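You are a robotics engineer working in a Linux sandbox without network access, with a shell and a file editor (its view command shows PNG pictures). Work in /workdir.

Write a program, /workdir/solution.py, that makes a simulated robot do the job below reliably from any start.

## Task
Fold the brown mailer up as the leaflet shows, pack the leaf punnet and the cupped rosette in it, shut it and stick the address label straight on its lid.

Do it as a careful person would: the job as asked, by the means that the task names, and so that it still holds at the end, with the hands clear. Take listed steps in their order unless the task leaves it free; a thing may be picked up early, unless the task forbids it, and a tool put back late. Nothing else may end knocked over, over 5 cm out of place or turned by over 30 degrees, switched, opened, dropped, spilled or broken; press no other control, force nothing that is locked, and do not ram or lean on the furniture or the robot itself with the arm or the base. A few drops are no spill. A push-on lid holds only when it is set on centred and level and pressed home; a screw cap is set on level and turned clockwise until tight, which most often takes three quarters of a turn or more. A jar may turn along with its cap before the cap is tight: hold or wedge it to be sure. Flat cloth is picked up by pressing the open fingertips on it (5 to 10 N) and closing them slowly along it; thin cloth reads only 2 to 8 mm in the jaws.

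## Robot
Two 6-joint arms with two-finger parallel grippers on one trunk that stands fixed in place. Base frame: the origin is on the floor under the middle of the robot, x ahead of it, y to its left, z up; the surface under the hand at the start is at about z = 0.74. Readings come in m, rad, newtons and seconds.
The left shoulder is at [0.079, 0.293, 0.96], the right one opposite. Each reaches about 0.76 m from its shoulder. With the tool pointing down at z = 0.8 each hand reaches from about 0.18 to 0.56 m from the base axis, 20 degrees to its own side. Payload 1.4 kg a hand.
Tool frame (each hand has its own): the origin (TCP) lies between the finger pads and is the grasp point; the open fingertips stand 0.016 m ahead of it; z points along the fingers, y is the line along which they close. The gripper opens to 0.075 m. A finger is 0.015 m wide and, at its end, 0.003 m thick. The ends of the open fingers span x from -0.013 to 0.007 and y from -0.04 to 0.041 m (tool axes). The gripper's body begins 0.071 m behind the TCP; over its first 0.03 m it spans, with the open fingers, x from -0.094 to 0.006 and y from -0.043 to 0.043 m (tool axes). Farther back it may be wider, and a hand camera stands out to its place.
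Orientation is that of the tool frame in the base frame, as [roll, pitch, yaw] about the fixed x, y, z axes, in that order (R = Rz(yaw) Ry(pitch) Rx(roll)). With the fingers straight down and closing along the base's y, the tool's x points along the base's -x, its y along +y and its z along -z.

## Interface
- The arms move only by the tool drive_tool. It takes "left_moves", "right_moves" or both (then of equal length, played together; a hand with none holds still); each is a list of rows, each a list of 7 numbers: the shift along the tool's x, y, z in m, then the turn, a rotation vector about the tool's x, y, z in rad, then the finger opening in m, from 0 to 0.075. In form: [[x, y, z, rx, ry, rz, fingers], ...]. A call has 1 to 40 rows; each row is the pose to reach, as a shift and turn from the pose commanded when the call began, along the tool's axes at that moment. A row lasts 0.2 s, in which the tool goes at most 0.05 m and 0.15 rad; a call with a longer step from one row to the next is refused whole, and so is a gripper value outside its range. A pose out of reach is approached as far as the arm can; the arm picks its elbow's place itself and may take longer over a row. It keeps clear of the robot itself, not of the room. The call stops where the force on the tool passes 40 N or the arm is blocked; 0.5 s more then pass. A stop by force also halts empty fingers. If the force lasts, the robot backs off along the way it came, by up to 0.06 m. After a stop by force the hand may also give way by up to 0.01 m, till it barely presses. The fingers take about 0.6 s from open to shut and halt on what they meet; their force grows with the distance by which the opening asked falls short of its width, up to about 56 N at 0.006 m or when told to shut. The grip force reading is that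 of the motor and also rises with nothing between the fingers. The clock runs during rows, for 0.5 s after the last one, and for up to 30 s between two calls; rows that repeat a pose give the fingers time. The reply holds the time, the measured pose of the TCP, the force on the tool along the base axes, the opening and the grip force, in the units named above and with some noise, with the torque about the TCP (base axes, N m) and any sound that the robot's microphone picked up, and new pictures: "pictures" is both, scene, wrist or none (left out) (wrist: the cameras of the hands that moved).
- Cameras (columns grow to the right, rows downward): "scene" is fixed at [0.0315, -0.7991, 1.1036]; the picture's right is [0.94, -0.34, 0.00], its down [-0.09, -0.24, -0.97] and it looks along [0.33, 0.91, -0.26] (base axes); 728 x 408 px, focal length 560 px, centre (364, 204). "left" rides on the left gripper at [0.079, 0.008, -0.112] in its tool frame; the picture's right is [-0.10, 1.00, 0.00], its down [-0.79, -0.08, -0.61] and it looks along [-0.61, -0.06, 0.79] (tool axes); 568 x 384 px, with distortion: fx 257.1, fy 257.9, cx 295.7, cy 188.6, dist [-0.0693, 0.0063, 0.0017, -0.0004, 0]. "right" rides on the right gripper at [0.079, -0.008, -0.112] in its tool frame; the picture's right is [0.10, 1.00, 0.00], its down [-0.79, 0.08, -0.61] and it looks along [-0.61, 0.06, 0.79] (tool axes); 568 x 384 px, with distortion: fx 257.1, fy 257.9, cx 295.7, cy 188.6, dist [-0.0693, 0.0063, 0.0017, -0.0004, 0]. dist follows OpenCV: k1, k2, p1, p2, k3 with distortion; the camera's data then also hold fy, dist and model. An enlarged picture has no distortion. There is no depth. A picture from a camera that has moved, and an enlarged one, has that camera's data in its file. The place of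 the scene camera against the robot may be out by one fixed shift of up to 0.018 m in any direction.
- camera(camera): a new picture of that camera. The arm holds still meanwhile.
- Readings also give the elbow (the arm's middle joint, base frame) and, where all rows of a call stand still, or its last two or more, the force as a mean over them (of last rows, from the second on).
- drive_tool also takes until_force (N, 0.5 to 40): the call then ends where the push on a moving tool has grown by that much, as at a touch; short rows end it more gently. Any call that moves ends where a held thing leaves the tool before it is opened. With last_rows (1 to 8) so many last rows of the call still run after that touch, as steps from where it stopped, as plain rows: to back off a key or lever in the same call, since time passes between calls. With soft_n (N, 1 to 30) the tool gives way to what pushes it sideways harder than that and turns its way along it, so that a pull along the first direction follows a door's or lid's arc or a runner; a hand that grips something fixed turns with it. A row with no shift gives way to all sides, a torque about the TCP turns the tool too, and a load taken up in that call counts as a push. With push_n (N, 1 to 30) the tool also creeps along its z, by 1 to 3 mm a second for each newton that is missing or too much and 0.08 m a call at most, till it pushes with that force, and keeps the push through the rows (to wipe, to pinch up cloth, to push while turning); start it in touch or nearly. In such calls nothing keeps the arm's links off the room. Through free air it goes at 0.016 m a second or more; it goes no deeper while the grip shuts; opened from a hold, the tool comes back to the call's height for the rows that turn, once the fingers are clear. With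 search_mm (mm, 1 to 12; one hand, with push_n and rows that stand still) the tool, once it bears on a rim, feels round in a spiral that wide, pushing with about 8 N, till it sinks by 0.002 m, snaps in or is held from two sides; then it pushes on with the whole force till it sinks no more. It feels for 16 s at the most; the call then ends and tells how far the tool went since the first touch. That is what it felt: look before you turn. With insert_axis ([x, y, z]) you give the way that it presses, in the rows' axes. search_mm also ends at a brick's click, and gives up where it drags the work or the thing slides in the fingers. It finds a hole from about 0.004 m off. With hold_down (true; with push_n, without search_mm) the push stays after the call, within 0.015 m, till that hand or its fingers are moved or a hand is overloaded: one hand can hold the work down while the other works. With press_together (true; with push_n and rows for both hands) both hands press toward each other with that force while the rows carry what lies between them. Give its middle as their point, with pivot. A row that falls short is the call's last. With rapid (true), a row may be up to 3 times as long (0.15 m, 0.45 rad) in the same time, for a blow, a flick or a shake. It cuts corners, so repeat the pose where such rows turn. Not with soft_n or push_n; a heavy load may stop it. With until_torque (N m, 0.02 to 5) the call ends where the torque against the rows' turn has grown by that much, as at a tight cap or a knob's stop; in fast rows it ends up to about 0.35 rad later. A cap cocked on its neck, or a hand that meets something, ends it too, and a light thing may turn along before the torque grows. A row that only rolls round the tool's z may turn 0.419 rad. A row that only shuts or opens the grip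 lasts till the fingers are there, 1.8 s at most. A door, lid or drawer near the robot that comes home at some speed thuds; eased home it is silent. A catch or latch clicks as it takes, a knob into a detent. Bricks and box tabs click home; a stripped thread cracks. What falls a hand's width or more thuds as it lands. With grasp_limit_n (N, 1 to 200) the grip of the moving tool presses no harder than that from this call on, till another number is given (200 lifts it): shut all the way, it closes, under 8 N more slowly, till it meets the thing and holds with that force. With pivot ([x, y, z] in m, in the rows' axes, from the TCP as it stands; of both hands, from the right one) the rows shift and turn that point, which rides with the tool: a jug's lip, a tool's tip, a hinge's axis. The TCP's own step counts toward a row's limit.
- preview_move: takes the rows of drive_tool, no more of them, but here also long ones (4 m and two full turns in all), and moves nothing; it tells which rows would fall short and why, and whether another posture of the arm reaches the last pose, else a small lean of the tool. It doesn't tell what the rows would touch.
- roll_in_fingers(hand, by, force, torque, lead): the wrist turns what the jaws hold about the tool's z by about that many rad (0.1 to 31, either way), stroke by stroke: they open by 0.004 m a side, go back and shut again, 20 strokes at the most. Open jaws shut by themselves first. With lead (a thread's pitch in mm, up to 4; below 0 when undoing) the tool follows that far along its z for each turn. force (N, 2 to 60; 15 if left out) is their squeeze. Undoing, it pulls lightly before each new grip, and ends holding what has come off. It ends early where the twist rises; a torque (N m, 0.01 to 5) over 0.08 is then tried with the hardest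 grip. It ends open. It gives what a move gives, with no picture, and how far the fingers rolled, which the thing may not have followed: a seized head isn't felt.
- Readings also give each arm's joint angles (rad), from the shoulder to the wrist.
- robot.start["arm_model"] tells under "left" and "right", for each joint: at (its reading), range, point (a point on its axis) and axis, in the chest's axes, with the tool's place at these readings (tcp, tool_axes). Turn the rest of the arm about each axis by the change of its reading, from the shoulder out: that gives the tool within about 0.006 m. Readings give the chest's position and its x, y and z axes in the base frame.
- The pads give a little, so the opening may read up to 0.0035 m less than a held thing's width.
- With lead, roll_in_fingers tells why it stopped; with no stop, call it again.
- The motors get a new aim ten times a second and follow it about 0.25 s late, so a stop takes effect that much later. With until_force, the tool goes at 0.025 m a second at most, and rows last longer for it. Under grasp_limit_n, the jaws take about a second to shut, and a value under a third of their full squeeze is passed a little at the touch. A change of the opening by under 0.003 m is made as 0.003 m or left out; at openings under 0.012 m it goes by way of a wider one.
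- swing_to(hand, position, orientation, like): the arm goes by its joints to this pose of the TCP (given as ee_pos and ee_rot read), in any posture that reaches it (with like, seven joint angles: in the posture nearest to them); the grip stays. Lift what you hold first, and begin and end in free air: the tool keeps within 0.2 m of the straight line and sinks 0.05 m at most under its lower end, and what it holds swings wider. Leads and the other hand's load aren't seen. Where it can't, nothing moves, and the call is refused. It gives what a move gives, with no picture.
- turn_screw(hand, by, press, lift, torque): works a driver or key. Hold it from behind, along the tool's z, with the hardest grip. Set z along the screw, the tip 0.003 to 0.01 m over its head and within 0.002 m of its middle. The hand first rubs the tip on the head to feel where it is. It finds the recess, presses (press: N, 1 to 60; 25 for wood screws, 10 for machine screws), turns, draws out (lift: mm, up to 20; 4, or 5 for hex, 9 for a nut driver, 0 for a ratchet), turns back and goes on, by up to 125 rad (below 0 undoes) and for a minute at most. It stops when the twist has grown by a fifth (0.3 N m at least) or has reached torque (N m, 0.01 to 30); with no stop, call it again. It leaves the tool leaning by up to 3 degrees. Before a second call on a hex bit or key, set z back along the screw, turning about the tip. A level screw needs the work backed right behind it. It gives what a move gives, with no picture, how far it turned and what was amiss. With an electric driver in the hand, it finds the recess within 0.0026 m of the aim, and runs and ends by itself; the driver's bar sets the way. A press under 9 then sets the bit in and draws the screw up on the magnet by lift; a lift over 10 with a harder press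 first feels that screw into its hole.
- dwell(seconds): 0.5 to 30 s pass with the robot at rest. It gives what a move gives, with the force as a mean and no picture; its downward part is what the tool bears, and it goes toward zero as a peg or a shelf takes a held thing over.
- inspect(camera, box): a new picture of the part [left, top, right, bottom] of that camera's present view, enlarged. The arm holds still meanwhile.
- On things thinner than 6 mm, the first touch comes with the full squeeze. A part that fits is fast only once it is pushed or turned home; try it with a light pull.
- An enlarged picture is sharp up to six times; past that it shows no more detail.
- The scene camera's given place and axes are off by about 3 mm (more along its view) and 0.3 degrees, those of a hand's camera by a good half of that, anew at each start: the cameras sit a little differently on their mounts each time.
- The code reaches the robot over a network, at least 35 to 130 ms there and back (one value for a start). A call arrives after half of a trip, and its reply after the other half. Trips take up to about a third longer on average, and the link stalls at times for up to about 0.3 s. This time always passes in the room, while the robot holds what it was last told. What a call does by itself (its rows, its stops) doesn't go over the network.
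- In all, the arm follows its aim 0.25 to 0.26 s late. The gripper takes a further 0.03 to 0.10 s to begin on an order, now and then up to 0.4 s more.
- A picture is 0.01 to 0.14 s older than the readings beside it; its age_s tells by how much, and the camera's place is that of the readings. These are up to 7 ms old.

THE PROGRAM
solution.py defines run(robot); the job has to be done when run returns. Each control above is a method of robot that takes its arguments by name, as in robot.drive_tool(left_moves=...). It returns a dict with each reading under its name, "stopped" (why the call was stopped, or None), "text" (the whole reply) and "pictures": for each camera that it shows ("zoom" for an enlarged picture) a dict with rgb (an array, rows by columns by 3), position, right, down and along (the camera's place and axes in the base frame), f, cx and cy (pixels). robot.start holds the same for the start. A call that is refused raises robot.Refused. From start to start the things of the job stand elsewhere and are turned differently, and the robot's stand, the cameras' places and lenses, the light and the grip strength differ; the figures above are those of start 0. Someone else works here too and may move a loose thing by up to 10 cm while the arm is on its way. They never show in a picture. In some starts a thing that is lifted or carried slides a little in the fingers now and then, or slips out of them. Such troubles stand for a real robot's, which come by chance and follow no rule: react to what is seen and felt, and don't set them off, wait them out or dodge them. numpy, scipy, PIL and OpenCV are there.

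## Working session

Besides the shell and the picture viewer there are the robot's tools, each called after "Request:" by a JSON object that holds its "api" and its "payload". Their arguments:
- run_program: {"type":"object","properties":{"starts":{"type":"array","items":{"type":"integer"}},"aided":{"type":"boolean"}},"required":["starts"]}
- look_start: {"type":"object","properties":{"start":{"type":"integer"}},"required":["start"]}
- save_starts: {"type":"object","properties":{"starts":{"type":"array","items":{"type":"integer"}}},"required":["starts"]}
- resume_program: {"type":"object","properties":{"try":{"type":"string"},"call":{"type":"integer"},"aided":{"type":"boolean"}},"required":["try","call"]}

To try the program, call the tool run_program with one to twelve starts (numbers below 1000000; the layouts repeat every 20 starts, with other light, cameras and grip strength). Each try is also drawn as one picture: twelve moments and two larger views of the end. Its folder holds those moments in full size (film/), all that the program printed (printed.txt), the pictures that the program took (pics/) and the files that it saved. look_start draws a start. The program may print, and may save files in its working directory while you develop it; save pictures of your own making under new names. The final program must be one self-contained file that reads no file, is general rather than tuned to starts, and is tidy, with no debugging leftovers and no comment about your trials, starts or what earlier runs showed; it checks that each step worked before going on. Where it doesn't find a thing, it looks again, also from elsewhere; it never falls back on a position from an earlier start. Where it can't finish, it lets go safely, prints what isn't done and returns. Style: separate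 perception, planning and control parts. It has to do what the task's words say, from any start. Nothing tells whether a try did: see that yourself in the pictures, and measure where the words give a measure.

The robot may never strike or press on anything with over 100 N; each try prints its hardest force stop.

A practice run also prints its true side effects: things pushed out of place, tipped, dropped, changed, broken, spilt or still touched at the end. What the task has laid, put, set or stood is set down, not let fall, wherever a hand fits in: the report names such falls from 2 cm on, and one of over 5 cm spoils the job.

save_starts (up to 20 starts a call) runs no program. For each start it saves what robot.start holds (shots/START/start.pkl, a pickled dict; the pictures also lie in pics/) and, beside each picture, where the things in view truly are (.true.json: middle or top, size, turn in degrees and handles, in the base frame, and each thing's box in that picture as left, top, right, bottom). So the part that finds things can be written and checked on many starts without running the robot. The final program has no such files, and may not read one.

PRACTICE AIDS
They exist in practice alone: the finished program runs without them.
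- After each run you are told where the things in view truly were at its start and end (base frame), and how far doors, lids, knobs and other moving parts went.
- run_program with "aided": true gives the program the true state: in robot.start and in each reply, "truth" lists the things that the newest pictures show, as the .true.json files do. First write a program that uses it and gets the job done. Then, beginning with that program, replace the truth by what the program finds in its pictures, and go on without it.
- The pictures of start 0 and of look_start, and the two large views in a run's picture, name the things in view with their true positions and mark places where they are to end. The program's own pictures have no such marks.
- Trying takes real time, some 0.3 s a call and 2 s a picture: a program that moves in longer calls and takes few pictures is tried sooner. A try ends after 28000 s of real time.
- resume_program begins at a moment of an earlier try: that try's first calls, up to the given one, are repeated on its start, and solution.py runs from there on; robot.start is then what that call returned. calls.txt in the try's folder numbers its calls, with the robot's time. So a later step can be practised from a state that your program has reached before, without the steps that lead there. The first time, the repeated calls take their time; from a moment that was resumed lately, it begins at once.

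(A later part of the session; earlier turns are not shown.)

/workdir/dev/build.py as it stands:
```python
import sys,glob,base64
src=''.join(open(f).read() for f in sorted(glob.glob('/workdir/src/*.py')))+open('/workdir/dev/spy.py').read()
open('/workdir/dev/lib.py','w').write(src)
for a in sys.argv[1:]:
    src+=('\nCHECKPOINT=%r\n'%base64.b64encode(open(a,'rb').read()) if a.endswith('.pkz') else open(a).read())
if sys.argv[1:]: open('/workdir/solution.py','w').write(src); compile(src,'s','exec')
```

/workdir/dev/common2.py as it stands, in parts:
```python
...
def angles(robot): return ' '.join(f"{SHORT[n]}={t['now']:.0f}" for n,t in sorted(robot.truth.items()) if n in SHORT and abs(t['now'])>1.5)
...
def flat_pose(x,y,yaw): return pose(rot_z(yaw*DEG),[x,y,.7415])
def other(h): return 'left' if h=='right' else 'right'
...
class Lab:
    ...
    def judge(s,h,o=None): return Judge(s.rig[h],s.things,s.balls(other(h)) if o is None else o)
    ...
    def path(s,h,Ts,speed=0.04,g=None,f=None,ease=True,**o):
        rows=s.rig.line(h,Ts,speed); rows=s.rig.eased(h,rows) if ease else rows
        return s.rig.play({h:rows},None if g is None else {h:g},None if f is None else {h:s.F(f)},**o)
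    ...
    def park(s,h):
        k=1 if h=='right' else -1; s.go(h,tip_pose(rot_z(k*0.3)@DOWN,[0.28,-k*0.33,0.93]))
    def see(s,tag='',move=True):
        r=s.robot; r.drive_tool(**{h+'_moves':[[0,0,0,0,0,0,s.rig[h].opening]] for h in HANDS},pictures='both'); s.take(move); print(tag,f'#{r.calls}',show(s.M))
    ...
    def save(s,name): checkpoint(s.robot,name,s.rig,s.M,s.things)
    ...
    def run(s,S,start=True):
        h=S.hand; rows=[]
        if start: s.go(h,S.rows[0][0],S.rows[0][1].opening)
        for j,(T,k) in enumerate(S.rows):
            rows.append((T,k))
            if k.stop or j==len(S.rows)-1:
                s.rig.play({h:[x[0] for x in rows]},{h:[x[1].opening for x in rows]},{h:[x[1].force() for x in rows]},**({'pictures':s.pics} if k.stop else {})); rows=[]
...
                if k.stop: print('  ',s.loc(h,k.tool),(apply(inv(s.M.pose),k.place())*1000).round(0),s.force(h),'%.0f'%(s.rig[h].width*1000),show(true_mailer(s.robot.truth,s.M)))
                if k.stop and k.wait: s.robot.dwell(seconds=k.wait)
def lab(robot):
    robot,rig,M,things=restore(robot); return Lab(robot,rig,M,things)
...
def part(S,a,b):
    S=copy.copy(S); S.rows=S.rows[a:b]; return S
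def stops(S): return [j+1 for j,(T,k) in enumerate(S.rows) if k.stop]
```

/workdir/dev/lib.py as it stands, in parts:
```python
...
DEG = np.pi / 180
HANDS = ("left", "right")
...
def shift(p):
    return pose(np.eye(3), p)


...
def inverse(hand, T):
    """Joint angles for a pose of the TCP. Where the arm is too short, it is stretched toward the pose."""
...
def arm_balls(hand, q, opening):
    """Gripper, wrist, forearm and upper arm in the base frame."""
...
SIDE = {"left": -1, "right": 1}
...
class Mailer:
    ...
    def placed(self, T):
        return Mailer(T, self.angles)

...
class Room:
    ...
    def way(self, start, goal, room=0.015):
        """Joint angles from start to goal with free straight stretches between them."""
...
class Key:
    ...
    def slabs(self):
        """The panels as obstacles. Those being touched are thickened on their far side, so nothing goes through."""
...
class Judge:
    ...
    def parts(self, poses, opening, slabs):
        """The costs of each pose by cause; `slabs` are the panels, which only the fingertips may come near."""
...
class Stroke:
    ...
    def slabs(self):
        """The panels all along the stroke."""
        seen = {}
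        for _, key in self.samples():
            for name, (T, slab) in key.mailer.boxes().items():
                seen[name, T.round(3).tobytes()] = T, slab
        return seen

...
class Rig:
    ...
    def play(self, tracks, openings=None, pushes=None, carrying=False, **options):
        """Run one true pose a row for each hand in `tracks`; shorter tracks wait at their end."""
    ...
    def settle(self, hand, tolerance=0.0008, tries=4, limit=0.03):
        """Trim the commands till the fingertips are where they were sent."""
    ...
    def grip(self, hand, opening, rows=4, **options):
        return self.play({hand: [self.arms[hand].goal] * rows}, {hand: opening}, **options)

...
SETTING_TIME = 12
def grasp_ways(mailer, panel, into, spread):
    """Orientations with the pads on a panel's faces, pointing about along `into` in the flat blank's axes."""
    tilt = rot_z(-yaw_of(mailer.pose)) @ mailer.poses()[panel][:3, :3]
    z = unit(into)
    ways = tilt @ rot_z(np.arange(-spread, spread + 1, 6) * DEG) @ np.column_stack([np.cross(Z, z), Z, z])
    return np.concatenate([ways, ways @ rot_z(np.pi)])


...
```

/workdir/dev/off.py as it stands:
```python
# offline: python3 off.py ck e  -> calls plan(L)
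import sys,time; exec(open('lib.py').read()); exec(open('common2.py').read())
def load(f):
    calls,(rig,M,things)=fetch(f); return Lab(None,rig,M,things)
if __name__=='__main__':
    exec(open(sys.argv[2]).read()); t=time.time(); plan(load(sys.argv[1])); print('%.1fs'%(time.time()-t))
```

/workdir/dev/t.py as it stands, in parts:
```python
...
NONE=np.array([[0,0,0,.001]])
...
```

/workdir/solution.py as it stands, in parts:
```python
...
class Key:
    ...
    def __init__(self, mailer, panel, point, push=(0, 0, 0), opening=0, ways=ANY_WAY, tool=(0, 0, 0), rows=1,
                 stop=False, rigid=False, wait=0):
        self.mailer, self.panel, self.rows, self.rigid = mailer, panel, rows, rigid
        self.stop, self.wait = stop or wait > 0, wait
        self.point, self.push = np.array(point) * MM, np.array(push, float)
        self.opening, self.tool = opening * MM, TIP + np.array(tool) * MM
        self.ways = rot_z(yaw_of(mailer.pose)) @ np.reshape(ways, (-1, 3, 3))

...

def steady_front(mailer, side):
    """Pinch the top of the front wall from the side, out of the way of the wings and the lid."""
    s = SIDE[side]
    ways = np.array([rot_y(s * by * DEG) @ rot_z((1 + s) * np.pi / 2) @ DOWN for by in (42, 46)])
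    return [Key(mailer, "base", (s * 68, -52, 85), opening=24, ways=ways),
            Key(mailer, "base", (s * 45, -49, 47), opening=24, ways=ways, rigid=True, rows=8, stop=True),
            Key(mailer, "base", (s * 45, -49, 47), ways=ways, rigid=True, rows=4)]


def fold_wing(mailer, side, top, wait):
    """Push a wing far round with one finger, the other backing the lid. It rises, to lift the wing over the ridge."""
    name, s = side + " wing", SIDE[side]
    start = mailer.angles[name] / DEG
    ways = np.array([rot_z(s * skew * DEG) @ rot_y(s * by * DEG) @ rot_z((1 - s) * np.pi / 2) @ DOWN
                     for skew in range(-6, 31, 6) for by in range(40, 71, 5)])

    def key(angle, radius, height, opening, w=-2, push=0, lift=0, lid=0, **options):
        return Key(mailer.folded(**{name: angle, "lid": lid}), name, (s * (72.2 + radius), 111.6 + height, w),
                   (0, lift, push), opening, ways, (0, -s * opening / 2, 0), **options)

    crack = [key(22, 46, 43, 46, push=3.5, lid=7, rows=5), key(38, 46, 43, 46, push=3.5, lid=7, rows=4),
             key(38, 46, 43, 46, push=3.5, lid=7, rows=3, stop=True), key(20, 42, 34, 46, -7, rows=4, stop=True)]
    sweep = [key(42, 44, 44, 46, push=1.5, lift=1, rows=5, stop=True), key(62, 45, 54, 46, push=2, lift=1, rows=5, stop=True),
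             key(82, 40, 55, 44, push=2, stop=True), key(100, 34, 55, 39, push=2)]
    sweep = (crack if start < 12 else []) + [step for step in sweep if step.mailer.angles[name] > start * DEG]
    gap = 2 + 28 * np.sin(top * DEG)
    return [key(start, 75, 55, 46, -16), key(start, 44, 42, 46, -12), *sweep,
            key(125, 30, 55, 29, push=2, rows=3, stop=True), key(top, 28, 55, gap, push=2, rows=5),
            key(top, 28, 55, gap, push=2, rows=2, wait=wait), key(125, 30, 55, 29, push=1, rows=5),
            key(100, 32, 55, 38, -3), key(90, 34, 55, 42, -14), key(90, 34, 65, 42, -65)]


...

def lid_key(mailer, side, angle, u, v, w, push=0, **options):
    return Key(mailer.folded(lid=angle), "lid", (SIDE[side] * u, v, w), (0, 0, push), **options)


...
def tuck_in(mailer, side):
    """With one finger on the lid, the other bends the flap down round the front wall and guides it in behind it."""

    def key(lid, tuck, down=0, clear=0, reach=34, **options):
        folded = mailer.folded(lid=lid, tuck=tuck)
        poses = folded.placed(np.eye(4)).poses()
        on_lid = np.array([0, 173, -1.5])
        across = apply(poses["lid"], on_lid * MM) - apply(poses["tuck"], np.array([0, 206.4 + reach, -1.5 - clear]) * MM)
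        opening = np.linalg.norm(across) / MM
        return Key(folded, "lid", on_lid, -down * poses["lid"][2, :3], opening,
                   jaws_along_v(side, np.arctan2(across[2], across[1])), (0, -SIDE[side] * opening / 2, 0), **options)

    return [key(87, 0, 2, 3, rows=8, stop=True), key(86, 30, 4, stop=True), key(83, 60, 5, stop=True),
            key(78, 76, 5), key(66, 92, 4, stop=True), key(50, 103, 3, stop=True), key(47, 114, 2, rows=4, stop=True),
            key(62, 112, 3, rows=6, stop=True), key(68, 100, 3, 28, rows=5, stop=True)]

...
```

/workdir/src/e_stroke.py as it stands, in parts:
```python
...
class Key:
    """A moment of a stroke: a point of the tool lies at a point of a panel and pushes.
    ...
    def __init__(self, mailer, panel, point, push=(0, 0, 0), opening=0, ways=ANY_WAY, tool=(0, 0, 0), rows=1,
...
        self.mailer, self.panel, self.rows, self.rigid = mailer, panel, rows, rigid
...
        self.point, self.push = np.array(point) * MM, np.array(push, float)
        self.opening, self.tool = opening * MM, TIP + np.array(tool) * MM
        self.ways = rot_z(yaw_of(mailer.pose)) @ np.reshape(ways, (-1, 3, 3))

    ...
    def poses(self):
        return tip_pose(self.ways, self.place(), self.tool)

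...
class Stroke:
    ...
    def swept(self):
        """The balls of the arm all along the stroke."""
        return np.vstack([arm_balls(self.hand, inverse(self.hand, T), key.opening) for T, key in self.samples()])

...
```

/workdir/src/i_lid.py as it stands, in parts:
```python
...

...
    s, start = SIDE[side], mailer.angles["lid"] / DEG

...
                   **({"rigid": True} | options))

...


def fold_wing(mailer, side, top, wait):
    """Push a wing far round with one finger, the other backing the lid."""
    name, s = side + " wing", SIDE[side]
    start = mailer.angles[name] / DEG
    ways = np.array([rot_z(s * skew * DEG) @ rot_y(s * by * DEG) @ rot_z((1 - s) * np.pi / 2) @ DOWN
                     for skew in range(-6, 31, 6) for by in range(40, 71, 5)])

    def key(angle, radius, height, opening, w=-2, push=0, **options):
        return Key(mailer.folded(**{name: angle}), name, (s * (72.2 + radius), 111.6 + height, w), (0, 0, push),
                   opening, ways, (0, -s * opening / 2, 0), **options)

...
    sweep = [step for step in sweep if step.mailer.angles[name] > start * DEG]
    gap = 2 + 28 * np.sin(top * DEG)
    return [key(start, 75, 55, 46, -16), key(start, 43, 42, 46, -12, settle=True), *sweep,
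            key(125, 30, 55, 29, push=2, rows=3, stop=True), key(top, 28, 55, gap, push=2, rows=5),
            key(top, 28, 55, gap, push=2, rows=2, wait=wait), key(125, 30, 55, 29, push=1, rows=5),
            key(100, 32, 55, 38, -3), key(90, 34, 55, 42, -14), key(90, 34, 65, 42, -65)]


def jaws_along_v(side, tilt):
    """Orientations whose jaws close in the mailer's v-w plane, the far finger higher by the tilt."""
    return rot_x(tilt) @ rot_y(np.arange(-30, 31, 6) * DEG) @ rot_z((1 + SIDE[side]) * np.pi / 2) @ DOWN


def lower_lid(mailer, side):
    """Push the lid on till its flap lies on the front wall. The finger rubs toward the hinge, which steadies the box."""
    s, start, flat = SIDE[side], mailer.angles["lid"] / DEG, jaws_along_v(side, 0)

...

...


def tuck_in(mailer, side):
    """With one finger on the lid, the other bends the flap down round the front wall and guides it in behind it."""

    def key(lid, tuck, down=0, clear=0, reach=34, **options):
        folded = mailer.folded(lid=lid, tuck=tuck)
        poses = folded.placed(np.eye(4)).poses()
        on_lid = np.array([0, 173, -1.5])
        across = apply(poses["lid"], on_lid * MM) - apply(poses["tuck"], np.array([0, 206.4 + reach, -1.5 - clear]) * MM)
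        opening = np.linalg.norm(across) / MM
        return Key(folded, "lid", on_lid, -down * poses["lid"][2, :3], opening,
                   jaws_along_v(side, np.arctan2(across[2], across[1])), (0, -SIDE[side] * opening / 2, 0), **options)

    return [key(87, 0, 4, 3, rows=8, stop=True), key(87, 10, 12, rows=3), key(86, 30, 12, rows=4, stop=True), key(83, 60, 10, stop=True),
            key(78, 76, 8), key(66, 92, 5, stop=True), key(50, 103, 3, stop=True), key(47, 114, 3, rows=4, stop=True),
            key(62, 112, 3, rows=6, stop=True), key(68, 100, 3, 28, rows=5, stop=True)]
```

Request:
{"api": "resume_program", "payload": {"try": "070_start1", "call": 325, "aided": true}}

```text
start 1: the program ran to its end; ended at 857 s after 25 calls; force stops 0; side effects: post box front is still touched; picture: runs/076_start1/film.png
truly, at the start (base frame, m): brown mailer middle [0.282, -0.097, 0.741], turned -84.0 degrees; leaf punnet middle [0.357, 0.23, 0.76], turned -59.0 degrees; brown mailer inside top [0.286, -0.096, 0.743], turned -84.0 degrees; cupped rosette middle [0.442, 0.282, 0.763], turned -59.0 degrees; address label middle [0.419, -0.427, 0.815], turned -106.0 degrees; brown mailer right back ear middle [0.371, -0.189, 0.741], turned to 0.0 degrees (shut 90.0, open 0.0); brown mailer right outer wall middle [0.294, -0.211, 0.741], turned to -0.0 degrees (shut 90.0, open 0.0); brown mailer left inner wall middle [0.264, 0.086, 0.741], turned to -0.0 degrees (shut 90.0, open 0.0); brown mailer right wall top middle [0.298, -0.246, 0.741], turned to -0.0 degrees (shut 90.0, open 0.0); brown mailer left wall top middle [0.267, 0.052, 0.741], turned to -0.0 degrees (shut 90.0, open 0.0); brown mailer back wall middle [0.363, -0.088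, 0.741], turned to -0.0 degrees (shut 90.0, open 0.0); brown mailer right inner wall middle [0.301, -0.28, 0.741], turned to -0.0 degrees (shut 90.0, open 0.0); brown mailer right lid wing middle [0.45, -0.175, 0.741], turned to 0.0 degrees (shut 90.0, open 0.0); brown mailer left outer wall middle [0.271, 0.018, 0.741], turned to -0.0 degrees (shut 90.0, open 0.0); brown mailer left back ear middle [0.351, 0.012, 0.741], turned to 0.0 degrees (shut 90.0, open 0.0); brown mailer right front ear middle [0.214, -0.206, 0.741], turned to -0.0 degrees (shut 90.0, open 0.0)
truly, at the end (base frame, m): brown mailer middle [0.395, -0.022, 0.742], turned -101.0 degrees; leaf punnet middle [0.391, -0.047, 0.752], turned -11.0 degrees; brown mailer inside top [0.399, -0.023, 0.743], turned -101.0 degrees; cupped rosette middle [0.412, 0.014, 0.754], turned -10.0 degrees; address label middle [0.419, -0.427, 0.815], turned -106.0 degrees; brown mailer left front ear middle [0.383, 0.062, 0.771], turned to 89.4 degrees (shut 90.0, open 0.0); brown mailer left wall top middle [0.41, 0.057, 0.805], turned to 88.7 degrees (shut 90.0, open 0.0); brown mailer left inner wall middle [0.409, 0.053, 0.774], turned to 90.7 degrees (shut 90.0, open 0.0); brown mailer right lid wing middle [0.414, -0.121, 0.851], turned to 17.8 degrees (shut 90.0, open 0.0); brown mailer left outer wall middle [0.41, 0.06, 0.773], turned to 89.6 degrees (shut 90.0, open 0.0); brown mailer front wall middle [0.347, -0.013, 0.773], turned to 90.1 degrees (shut 90.0, open 0.0); brown mailer left lid wing middle [0.455, 0.063, 0.851], turned to 1.0 degrees (shut 90.0, open 0.0); brown mailer right wall top middle [0.38, -0.101, 0.804], turned to 94.5 degrees (shut 90.0, open 0.0); brown mailer back wall middle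 [0.443, -0.031, 0.773], turned to 90.9 degrees (shut 90.0, open 0.0); brown mailer lid middle [0.438, -0.03, 0.852], turned to 4.0 degrees (shut 90.0, open 0.0); brown mailer right outer wall middle [0.38, -0.104, 0.773], turned to 89.6 degrees (shut 90.0, open 0.0)
truly, parts that move: brown mailer right back ear turns from 90 (shut) to 0 (open) degrees: 0 at the start, 0 to 89.4 on the way, 89.4 at the end; brown mailer right outer wall turns from 90 (shut) to 0 (open) degrees: -0 at the start, -0 to 89.6 on the way, 89.6 at the end; brown mailer left inner wall turns from 90 (shut) to 0 (open) degrees: -0 at the start, -0 to 90.7 on the way, 90.7 at the end; brown mailer right wall top turns from 90 (shut) to 0 (open) degrees: -0 at the start, -0 to 94.5 on the way, 94.5 at the end; brown mailer left wall top turns from 90 (shut) to 0 (open) degrees: -0 at the start, -0 to 88.7 on the way, 88.7 at the end; brown mailer back wall turns from 90 (shut) to 0 (open) degrees: -0 at the start, -0 to 91.2 on the way, 90.9 at the end; brown mailer right inner wall turns from 90 (shut) to 0 (open) degrees: -0 at the start, -0 to 84.8 on the way, 84.8 at the end; brown mailer right lid wing turns from 90 (shut) to 0 (open) degrees: 0 at the start, 0 to 40.1 on the way, 17.8 at the end
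x #326 F=90 B=89 (394 -22 0 -100.5)
 plan 0.5 13 rows (0,180,42) (0,180,42) (0,180,42) (0,180,42) (0,180,42) (0,180,42) {}
   [-47. -53.  43.] [-45. -49.  47.] [-1.  0.  1.] 24 F=90 B=90 (394 -22 0 -100.5)
held #337 F=90 B=90 (396 -22 0 -100.3)
 plan 2.3 60 rows (6,6,40) (18,18,40) (15,15,40) (18,18,40) (18,18,40) (11,11,40) {}
   [108.  14. 109.] [110.  18. 102.] [ 1.  5. -1.] 46 F=91 B=91 L=8 rw=40 (396 -22 1 -100.4) tilt u0 v-2
   [114.  42. 103.] [114.  42.  97.] [-0. -3. -0.] 46 F=90 B=91 rw=18 (395 -22 0 -100.4)
   [103.  26. 116.] [106.  22. 107.] [ 1.  1. -2.] 46 F=91 B=91 L=4 rw=31 (395 -22 1 -100.4)
   [ 92.  21. 129.] [ 95.  11. 117.] [2. 6. 0.] 46 F=91 B=91 L=11 rw=31 (395 -22 1 -100.4) tilt u0 v-2
   [ 78.  21. 129.] [ 80.  10. 118.] [ 6. -0.  2.] 46 F=91 B=91 L=17 rw=18 (395 -22 2 -100.3) tilt u-0 v-2
   [ 50.  34. 128.] [ 57.  24. 118.] [ 2. -2.  2.] 30 F=91 B=91 L=7 rw=18 (395 -22 1 -100.4)
   [ 42.  44. 129.] [ 50.  33. 118.] [ 1. -3.  0.] 17 F=90 B=91 L=4 rw=18 (395 -22 0 -100.5)
wing #350 F=90 B=91 L=4 rw=18 (395 -22 0 -100.5)
```

```bash
cd /workdir; python3 - <<'E'
s=open('src/i_lid.py').read()
a=s.index('def steady_front'); b=s.index('def fold_wing')
s=s[:a]+'''def take_lid(mailer, side):
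    """Pinch the upper corner of the lid, to steady it for the far wing; then tilt it till its crease has given way."""
    s, start = SIDE[side], mailer.angles["lid"] / DEG

    def key(angle, u=46, v=197, down=0, opening=0, **options):
        folded = mailer.folded(lid=angle)
        ways = grasp_ways(folded, "lid", (-s * 0.64, -0.77, 0), 12)
        return Key(folded, "lid", (s * u, v, 0), -down * folded.poses()["lid"][2, :3], opening, ways,
                   **({"rigid": True} | options))

    return [key(start, 95, 262, opening=34, rigid=False), key(start, opening=34, rows=8, settle=True),
            key(start, rows=4), key(start, down=9, rows=4, stop=True), key(20, down=6, rows=6), key(35, down=4, rows=4),
            key(52, down=3, rows=4), key(52, down=3, rows=2, wait=4), key(26, rows=6), key(26, opening=26, rows=3, stop=True),
            key(26, 100, 262, opening=26)]


'''+s[b:]
a=s.index('    def key(angle, radius, height, opening, w=-2, push=0, lift'); b=s.index('    gap = 2 + 28')
s=s[:a]+'''    def key(angle, radius, height, opening, w=-2, push=0, **options):
        return Key(mailer.folded(**{name: angle}), name, (s * (72.2 + radius), 111.6 + height, w), (0, 0, push),
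                   opening, ways, (0, -s * opening / 2, 0), **options)

    sweep = [key(22, 44, 43, 46, push=3.5, rows=5), key(44, 45, 44, 46, push=3, rows=5, stop=True),
             key(64, 45, 46, 46, push=2.5, rows=4, stop=True), key(84, 41, 50, 44, push=2.5, rows=4), key(102, 35, 54, 39, push=2)]
    sweep = [step for step in sweep if step.mailer.angles[name] > start * DEG]
'''+s[b:]
s=s.replace("key(start, 44, 42, 46, -12), *sweep","key(start, 43, 42, 46, -12, settle=True), *sweep").replace(" It rises, to lift the wing over the ridge.","")
a=s.index('def lid_key'); b=s.index('def tuck_in')
s=s[:a]+'''def lower_lid(mailer, side):
    """Push the lid on till its flap lies on the front wall. The finger rubs toward the hinge, which steadies the box."""
    s, start, flat = SIDE[side], mailer.angles["lid"] / DEG, jaws_along_v(side, 0)

    def key(angle, u, v, w, down=0, **options):
        folded = mailer.folded(lid=angle)
        return Key(folded, "lid", (s * u, v, w), -down * folded.poses()["lid"][2, :3], **options)

    sweep = [key(40, 5, 190, -3, 2, stop=True), key(55, 0, 180, -2, 2.5, stop=True)]
    return [key(start, 30, 215, -35), key(start, 10, 200, -9, settle=True),
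            *(step for step in sweep if step.mailer.angles["lid"] > start * DEG), key(70, 0, 174, -1.5, 3, ways=flat, stop=True),
            key(87, 0, 173, -1.5, 4, ways=flat), key(87, 0, 173, -1.5, 4, ways=flat, rows=2, wait=SETTING_TIME)]


'''+s[b:]
s=s.replace("key(87, 0, 2, 3, rows=8, stop=True), key(86, 30, 4, stop=True), key(83, 60, 5, stop=True),","key(87, 0, 4, 3, rows=8, stop=True), key(87, 10, 12, rows=3), key(86, 30, 12, rows=4, stop=True), key(83, 60, 10, stop=True),")
s=s.replace("key(78, 76, 5), key(66, 92, 4, stop=True), key(50, 103, 3, stop=True), key(47, 114, 2, rows=4, stop=True)","key(78, 76, 8), key(66, 92, 5, stop=True), key(50, 103, 3, stop=True), key(47, 114, 3, rows=4, stop=True)")
open('src/i_lid.py','w').write(s)
s=open('src/e_stroke.py').read()
s=s.replace("stop=False, rigid=False, wait=0):","stop=False, rigid=False, wait=0, settle=False):").replace("self.stop, self.wait = stop or wait > 0, wait","self.stop, self.wait, self.settle = stop or settle or wait > 0, wait, settle")
open('src/e_stroke.py','w').write(s)
s=open('dev/common2.py').read()
s=s.replace("                if k.stop: print(","                if k.stop and k.settle: s.rig.settle(h)\n                if k.stop: print(")
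open('dev/common2.py','w').write(s)
E
cd dev; cat > e39.py <<'E'
def after(S,keys):
    T,k=S.rows[-1]; k=copy.copy(k); k.ways=T[None,:3,:3]; k.stop=False; k.wait=0; k.rigid=False; return [k]+keys
def release(L,h):
    L.rig.play({h:[L.rig[h].goal]*3},None,{h:[0,0,0]}); L.rig.grip(h,.026); L.path(h,[L.rig[h].goal@shift([0,0,-.08])])
def plan(L):
  for yaw in (-100,-90,-80):
   for h in HANDS:
    L.M=L.M.placed(flat_pose(.39,-.02,yaw)); o=other(h); L.M=L.M.folded(**{o+' wing':90,h+' wing':0,'lid':0}); W=L.plan(h,fold_wing(L.M,h,148,12),NONE,False); H=L.plan(o,take_lid(L.M,o),W.swept()*[1,1,1,1])
    H=L.plan(o,take_lid(L.M,o),NONE); b=arm_balls(o,inverse(o,H.rows[stops(H)[1]][0]),0); L.plan(h,fold_wing(L.M,h,148,12),b)
def run(robot):
    L=lab(robot); L.see('x'); L.pics='scene'
    for h in ('right','left'):
        o=other(h)
        if h=='left': release(L,h); L.park(h)
        H=L.plan(o,take_lid(L.M,o),NONE); n=stops(H); L.run(part(H,0,n[1])); L.see('held')
        L.run(L.plan(h,fold_wing(L.M,h,148,12))); L.see('wing')
        if L.M.angles[h+' wing']<1.3: return
    L.park(h); L.save('wings'); L.run(part(H,n[1],None),False); L.see('tilted'); L.save('tilted'); L.park(o)
    S=L.plan(h,lower_lid(L.M,h)); L.run(S); L.see('lid'); L.save('lid')
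    if L.M.angles['lid']<1.3: return
    L.run(L.plan(h,after(S,tuck_in(L.M,h))),False); L.save('in')
E
python3 build.py; cat e38.py e39.py > t.py; python3 off.py ../runs/070_start1/ck_packed.pkz t.py | sed -n '2~3p;3~3p' | cut -c1-170; python3 build.py ../runs/070_start1/ck_packed.pkz common2.py e38.py e39.py
```

```text
 plan 6.7 59 rows (179,1,27) (179,1,27) (183,332,31) (193,303,56) (186,320,36) (186,320,36) {}
 plan 2.4 50 rows (186,186,40) (180,180,40) (168,168,40) (168,168,40) (168,168,40) (174,174,40) {}
 plan 8.4 64 rows (180,179,39) (180,179,39) (172,201,43) (160,223,61) (170,207,45) (170,207,45) {}
 plan 1.9 50 rows (6,6,40) (18,18,40) (18,17,40) (18,17,40) (18,17,40) (12,11,40) {}
 plan 7.7 63 rows (179,1,27) (179,1,27) (184,331,31) (193,303,56) (186,320,36) (186,320,36) {}
 plan 1.9 50 rows (180,180,40) (168,168,40) (168,168,40) (168,168,40) (168,168,40) (174,174,40) {}
 plan 7.6 61 rows (0,179,33) (0,179,33) (354,206,38) (343,229,58) (352,212,41) (352,212,41) {}
 plan 1.9 50 rows (360,0,40) (12,12,40) (18,18,40) (18,18,40) (18,18,40) (11,11,40) {}
 plan 8.2 65 rows (359,0,39) (359,0,39) (7,338,43) (19,316,61) (9,332,45) (9,332,45) {}
 plan 2.0 50 rows (162,162,40) (156,156,40) (156,156,40) (156,156,40) (156,156,40) (156,156,40) {}
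 plan 6.2 58 rows (0,178,27) (0,178,27) (356,202,30) (346,236,56) (353,219,36) (353,219,36) {}
 plan 2.2 50 rows (354,354,40) (0,0,40) (12,12,40) (12,12,40) (12,12,40) (6,5,40) {}
```

```bash
cd /workdir; python3 - <<'E'
s=open('src/i_lid.py').read()
s=s.replace('''opening, ways,
                   **({"rigid": True} | options))''','''opening,
                   ways[s * ways[:, 0, 0] > 0], **({"rigid": True} | options))''')
open('src/i_lid.py','w').write(s)
E
cd dev; python3 build.py;  python3 off.py ../runs/070_start1/ck_packed.pkz t.py | sed -n '2~3p' | cut -c1-170; python3 build.py ../runs/070_start1/ck_packed.pkz common2.py e38.py e39.py
```

```text
 plan 6.7 59 rows (179,1,27) (179,1,27) (183,332,31) (193,303,56) (186,320,36) (186,320,36) {}
 plan 9.6 64 rows (0,179,51) (0,179,51) (350,194,54) (333,211,67) (347,198,55) (347,198,55) {}
 plan 7.7 63 rows (179,1,27) (179,1,27) (184,331,31) (193,303,56) (186,320,36) (186,320,36) {}
 plan 7.6 61 rows (0,179,33) (0,179,33) (354,206,38) (343,229,58) (352,212,41) (352,212,41) {}
 plan 10.2 65 rows (179,0,45) (179,0,45) (188,342,48) (202,322,64) (190,337,50) (190,337,50) {'stretch': 0.5}
 plan 6.2 58 rows (0,178,27) (0,178,27) (356,202,30) (346,236,56) (353,219,36) (353,219,36) {}
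```

Request:
{"api": "resume_program", "payload": {"try": "070_start1", "call": 325, "aided": true}}

```text
start 1: the program ran to its end; ended at 988 s after 79 calls; force stops 0; side effects: post box back is still touched; picture: runs/077_start1/film.png
truly, at the start (base frame, m): brown mailer middle [0.282, -0.097, 0.741], turned -84.0 degrees; leaf punnet middle [0.357, 0.23, 0.76], turned -59.0 degrees; brown mailer inside top [0.286, -0.096, 0.743], turned -84.0 degrees; cupped rosette middle [0.442, 0.282, 0.763], turned -59.0 degrees; address label middle [0.419, -0.427, 0.815], turned -106.0 degrees; brown mailer right back ear middle [0.371, -0.189, 0.741], turned to 0.0 degrees (shut 90.0, open 0.0); brown mailer right outer wall middle [0.294, -0.211, 0.741], turned to -0.0 degrees (shut 90.0, open 0.0); brown mailer left inner wall middle [0.264, 0.086, 0.741], turned to -0.0 degrees (shut 90.0, open 0.0); brown mailer right wall top middle [0.298, -0.246, 0.741], turned to -0.0 degrees (shut 90.0, open 0.0); brown mailer left wall top middle [0.267, 0.052, 0.741], turned to -0.0 degrees (shut 90.0, open 0.0); brown mailer back wall middle [0.363, -0.088, 0.741], turned to -0.0 degrees (shut 90.0, open 0.0); brown mailer right inner wall middle [0.301, -0.28, 0.741], turned to -0.0 degrees (shut 90.0, open 0.0); brown mailer right lid wing middle [0.45, -0.175, 0.741], turned to 0.0 degrees (shut 90.0, open 0.0); brown mailer left outer wall middle [0.271, 0.018, 0.741], turned to -0.0 degrees (shut 90.0, open 0.0); brown mailer left back ear middle [0.351, 0.012, 0.741], turned to 0.0 degrees (shut 90.0, open 0.0); brown mailer right front ear middle [0.214, -0.206, 0.741], turned to -0.0 degrees (shut 90.0, open 0.0)
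truly, at the end (base frame, m): brown mailer middle [0.351, -0.018, 0.741], turned -90.0 degrees; leaf punnet middle [0.352, -0.044, 0.751], turned 0.0 degrees; brown mailer inside top [0.355, -0.018, 0.743], turned -90.0 degrees; cupped rosette middle [0.365, 0.021, 0.754], turned -2.0 degrees; address label middle [0.419, -0.427, 0.815], turned -106.0 degrees; brown mailer back wall middle [0.4, -0.019, 0.773], turned to 91.2 degrees (shut 90.0, open 0.0); brown mailer lid middle [0.375, -0.018, 0.846], turned to 28.7 degrees (shut 90.0, open 0.0); brown mailer left lid wing middle [0.356, 0.053, 0.834], turned to 91.7 degrees (shut 90.0, open 0.0); brown mailer left back ear middle [0.379, 0.062, 0.771], turned to 89.4 degrees (shut 90.0, open 0.0); brown mailer left wall top middle [0.352, 0.062, 0.805], turned to 88.7 degrees (shut 90.0, open 0.0); brown mailer right lid wing middle [0.355, -0.088, 0.834], turned to 96.4 degrees (shut 90.0, open 0.0); brown mailer left inner wall middle [0.352, 0.058, 0.774], turned to 90.7 degrees (shut 90.0, open 0.0); brown mailer left outer wall middle [0.352, 0.065, 0.773], turned to 89.6 degrees (shut 90.0, open 0.0); brown mailer right wall top middle [0.351, -0.098, 0.804], turned to 94.5 degrees (shut 90.0, open 0.0); brown mailer front wall middle [0.302, -0.018, 0.773], turned to 89.9 degrees (shut 90.0, open 0.0); brown mailer right outer wall middle [0.351, -0.102, 0.773], turned to 89.6 degrees (shut 90.0, open 0.0)
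truly, parts that move: brown mailer right back ear turns from 90 (shut) to 0 (open) degrees: 0 at the start, 0 to 89.4 on the way, 89.4 at the end; brown mailer right outer wall turns from 90 (shut) to 0 (open) degrees: -0 at the start, -0 to 89.6 on the way, 89.6 at the end; brown mailer left inner wall turns from 90 (shut) to 0 (open) degrees: -0 at the start, -0 to 90.7 on the way, 90.7 at the end; brown mailer right wall top turns from 90 (shut) to 0 (open) degrees: -0 at the start, -0 to 94.5 on the way, 94.5 at the end; brown mailer left wall top turns from 90 (shut) to 0 (open) degrees: -0 at the start, -0 to 88.7 on the way, 88.7 at the end; brown mailer back wall turns from 90 (shut) to 0 (open) degrees: -0 at the start, -0 to 91.2 on the way, 91.2 at the end; brown mailer right inner wall turns from 90 (shut) to 0 (open) degrees: -0 at the start, -0 to 84.8 on the way, 84.8 at the end; brown mailer right lid wing turns from 90 (shut) to 0 (open) degrees: 0 at the start, 0 to 161.4 on the way, 96.4 at the end
#334 F=90 B=90 (396 -24 0 -99.3)
 plan 1.9 50 rows (6,6,40) (18,18,40) (18,18,40) (18,18,40) (18,18,40) (12,12,40) {}
   [116.  62. 106.] [115.  61. 104.] [-0. -0.  1.] 46 F=90 B=90 (397 -24 0 -99.3)
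   [104.  18. 109.] [106.  20. 107.] [ 2.  5. -1.] 45 F=90 B=90 rw=50 (395 -23 0 -100.3)
   [ 91.   7. 113.] [ 94.  11. 109.] [ 1.  5. -0.] 46 F=90 B=90 rw=74 (396 -23 0 -100.3)
   [ 56.  23. 118.] [ 57.  25. 118.] [ 3. -5. -0.] 30 F=90 B=90 rw=138 (396 -23 0 -99.3)
   [ 48.  34. 119.] [ 50.  34. 118.] [ 3. -5. -1.] 17 F=90 B=90 rw=161 (397 -23 1 -99.2)
wing #349 F=90 B=90 rw=97 (397 -22 0 -99.2)
 plan 6.9 59 rows (179,1,27) (179,1,27) (184,331,31) (193,303,56) (186,320,37) (186,320,37) {}
   [ 47.  49. 152.] [ 46.  49. 148.] [-2.  3.  1.] 34 F=90 B=90 rw=97 (402 -24 0 -99.1)
   [ 47.  50. 152.] [ 46.  49. 148.] [-2.  2.  9.] 2 F=90 B=90 rw=97 (402 -24 0 -99.1)
held #365 F=90 B=90 rw=97 (402 -24 0 -99.1)
 plan 2.7 50 rows (186,186,40) (180,180,40) (174,174,40) (174,174,49) (174,174,45) (180,180,40) {}
   [-114.   60.  104.] [-115.   60.  105.] [-1.  5. -0.] 46 F=90 B=90 rw=97 (403 -24 0 -99.1)
   [-102.   14.  106.] [-106.   19.  107.] [-1. -2.  0.] 46 F=90 B=90 lw=57 rw=97 (402 -24 0 -98.7)
   [-89.   4. 109.] [-94.  10. 109.] [-3.  4. -1.] 46 F=90 B=90 lw=77 rw=97 (402 -24 0 -98.6)
   [-54.  23. 116.] [-57.  24. 118.] [-2. -5.  1.] 30 F=90 B=90 lw=136 rw=97 (402 -25 0 -98.7)
   [-50.  35. 115.] [-50.  33. 118.] [ 0. -3. -1.] 17 F=90 B=90 lw=154 rw=97 (403 -24 1 -99.2)
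wing #380 F=90 B=90 lw=92 rw=97 (404 -25 1 -99.8)
checkpoint wings call 382
   [ 45. -26. 116.] [ 45. -26. 114.] [ 2. -0.  5.] 2 F=90 B=91 L=52 lw=92 rw=97 (407 -24 0 -98.1)
   [ 47.   3. 139.] [ 45.   3. 139.] [ 2. -2. -0.] 26 F=90 B=91 L=28 lw=92 rw=96 (411 -24 0 -98.6)
tilted #387 F=90 B=91 L=28 lw=92 rw=96 (411 -24 0 -98.6)
checkpoint tilted call 387
 plan 0.9 18 rows (330,210,23) (330,189,24) (334,177,27) (355,177,27) (0,180,24) (0,180,18) {}
   [-10.  16. 146.] [-10.  13. 144.] [-1. -4.  0.] 0 F=90 B=91 L=28 lw=92 rw=96 (411 -24 0 -98.6)
   [ -8.   1. 121.] [ -5.  -1. 124.] [1. 1. 2.] 0 F=90 B=91 L=39 lw=92 rw=96 (411 -24 0 -98.5)
   [-4. -4. 99.] [  0.  -7. 103.] [-2. -2.  2.] 0 F=90 B=91 L=42 lw=92 rw=96 (391 -20 0 -94.5)
   [-3. -7. 83.] [  0. -10.  85.] [-0.  2.  3.] 0 F=90 B=91 L=36 lw=92 rw=96 (371 -19 -0 -91.8)
   [-2. -7. 67.] [  0. -13.  67.] [-2. -0.  2.] 0 F=90 B=91 L=29 lw=92 rw=96 (358 -18 0 -90.7)
lid #404 F=90 B=91 L=29 lw=92 rw=96 (351 -18 0 -90.5)
checkpoint lid call 404
```

```bash
cd /workdir; cd dev; cat > t.py <<'E'
def plan(L):
  M0=L.M
  for x,y,yaw in ((.39,-.02,-90),(.42,-.02,-90),(.42,-.02,-75),(.42,-.02,-60),(.40,-.02,-60),(.44,-.06,-75),(.42,-.02,-105)):
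    h='right'; s=1; L.M=M0.placed(flat_pose(x,y,yaw)); J=L.judge(h,NONE); out=[]
    for b in (22,28,34,40,48):
        row=[]
        for l in (0,60,68,76):
            F=L.M.folded(lid=l); ways=grasp_ways(F,'lid',(-np.sin(b*DEG),-np.cos(b*DEG),0),0)[:1]; k=Key(F,'lid',(46,197,0),ways=ways,rigid=True); c=J.parts(k.poses(),.004,{n:v for n,v in k.slabs().items() if n not in('lid','tuck')})
            t=sum(c.values())[0]; row.append('%.0f%s'%(min(t,99),max(c,key=lambda n:c[n][0])[0] if t>1.5 else ''))
        out.append('%d:'%b+'/'.join(row))
    print(x,y,yaw,*out)
NONE=np.array([[0,0,0,.001]])
E
python3 off.py ../runs/077_start1/ck_wings.pkz t.py
```

```text
0.39 -0.02 -90 22:0/0/2p/99j 28:0/0/99j/99j 34:0/0/99j/99j 40:0/1/99j/99j 48:0/2j/99j/99j
0.42 -0.02 -90 22:1/0/0/99j 28:0/0/3j/99j 34:0/0/99j/99j 40:0/0/99j/99j 48:0/1/99j/99j
0.42 -0.02 -75 22:4s/0/3j/99j 28:3s/0/99j/99j 34:2s/0/99j/99j 40:2s/0/99j/99j 48:1/0/99j/99j
0.42 -0.02 -60 22:99j/0/1/99j 28:99j/0/0/99j 34:99j/0/0/99j 40:99j/0/0/99j 48:99j/1/0/2j
0.4 -0.02 -60 22:8s/0/3j/99j 28:9s/0/2j/99j 34:99j/0/1/99j 40:99j/0/0/99j 48:99j/1/0/99j
0.44 -0.06 -75 22:5s/0/4j/99j 28:4s/0/99j/99j 34:4s/0/4j/99j 40:3s/0/3j/99j 48:4s/0/1/99j
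0.42 -0.02 -105 22:0/0/0/99p 28:0/0/0/99j 34:0/0/1/99j 40:0/0/99j/99j 48:0/1/99j/99j
0.2s
```

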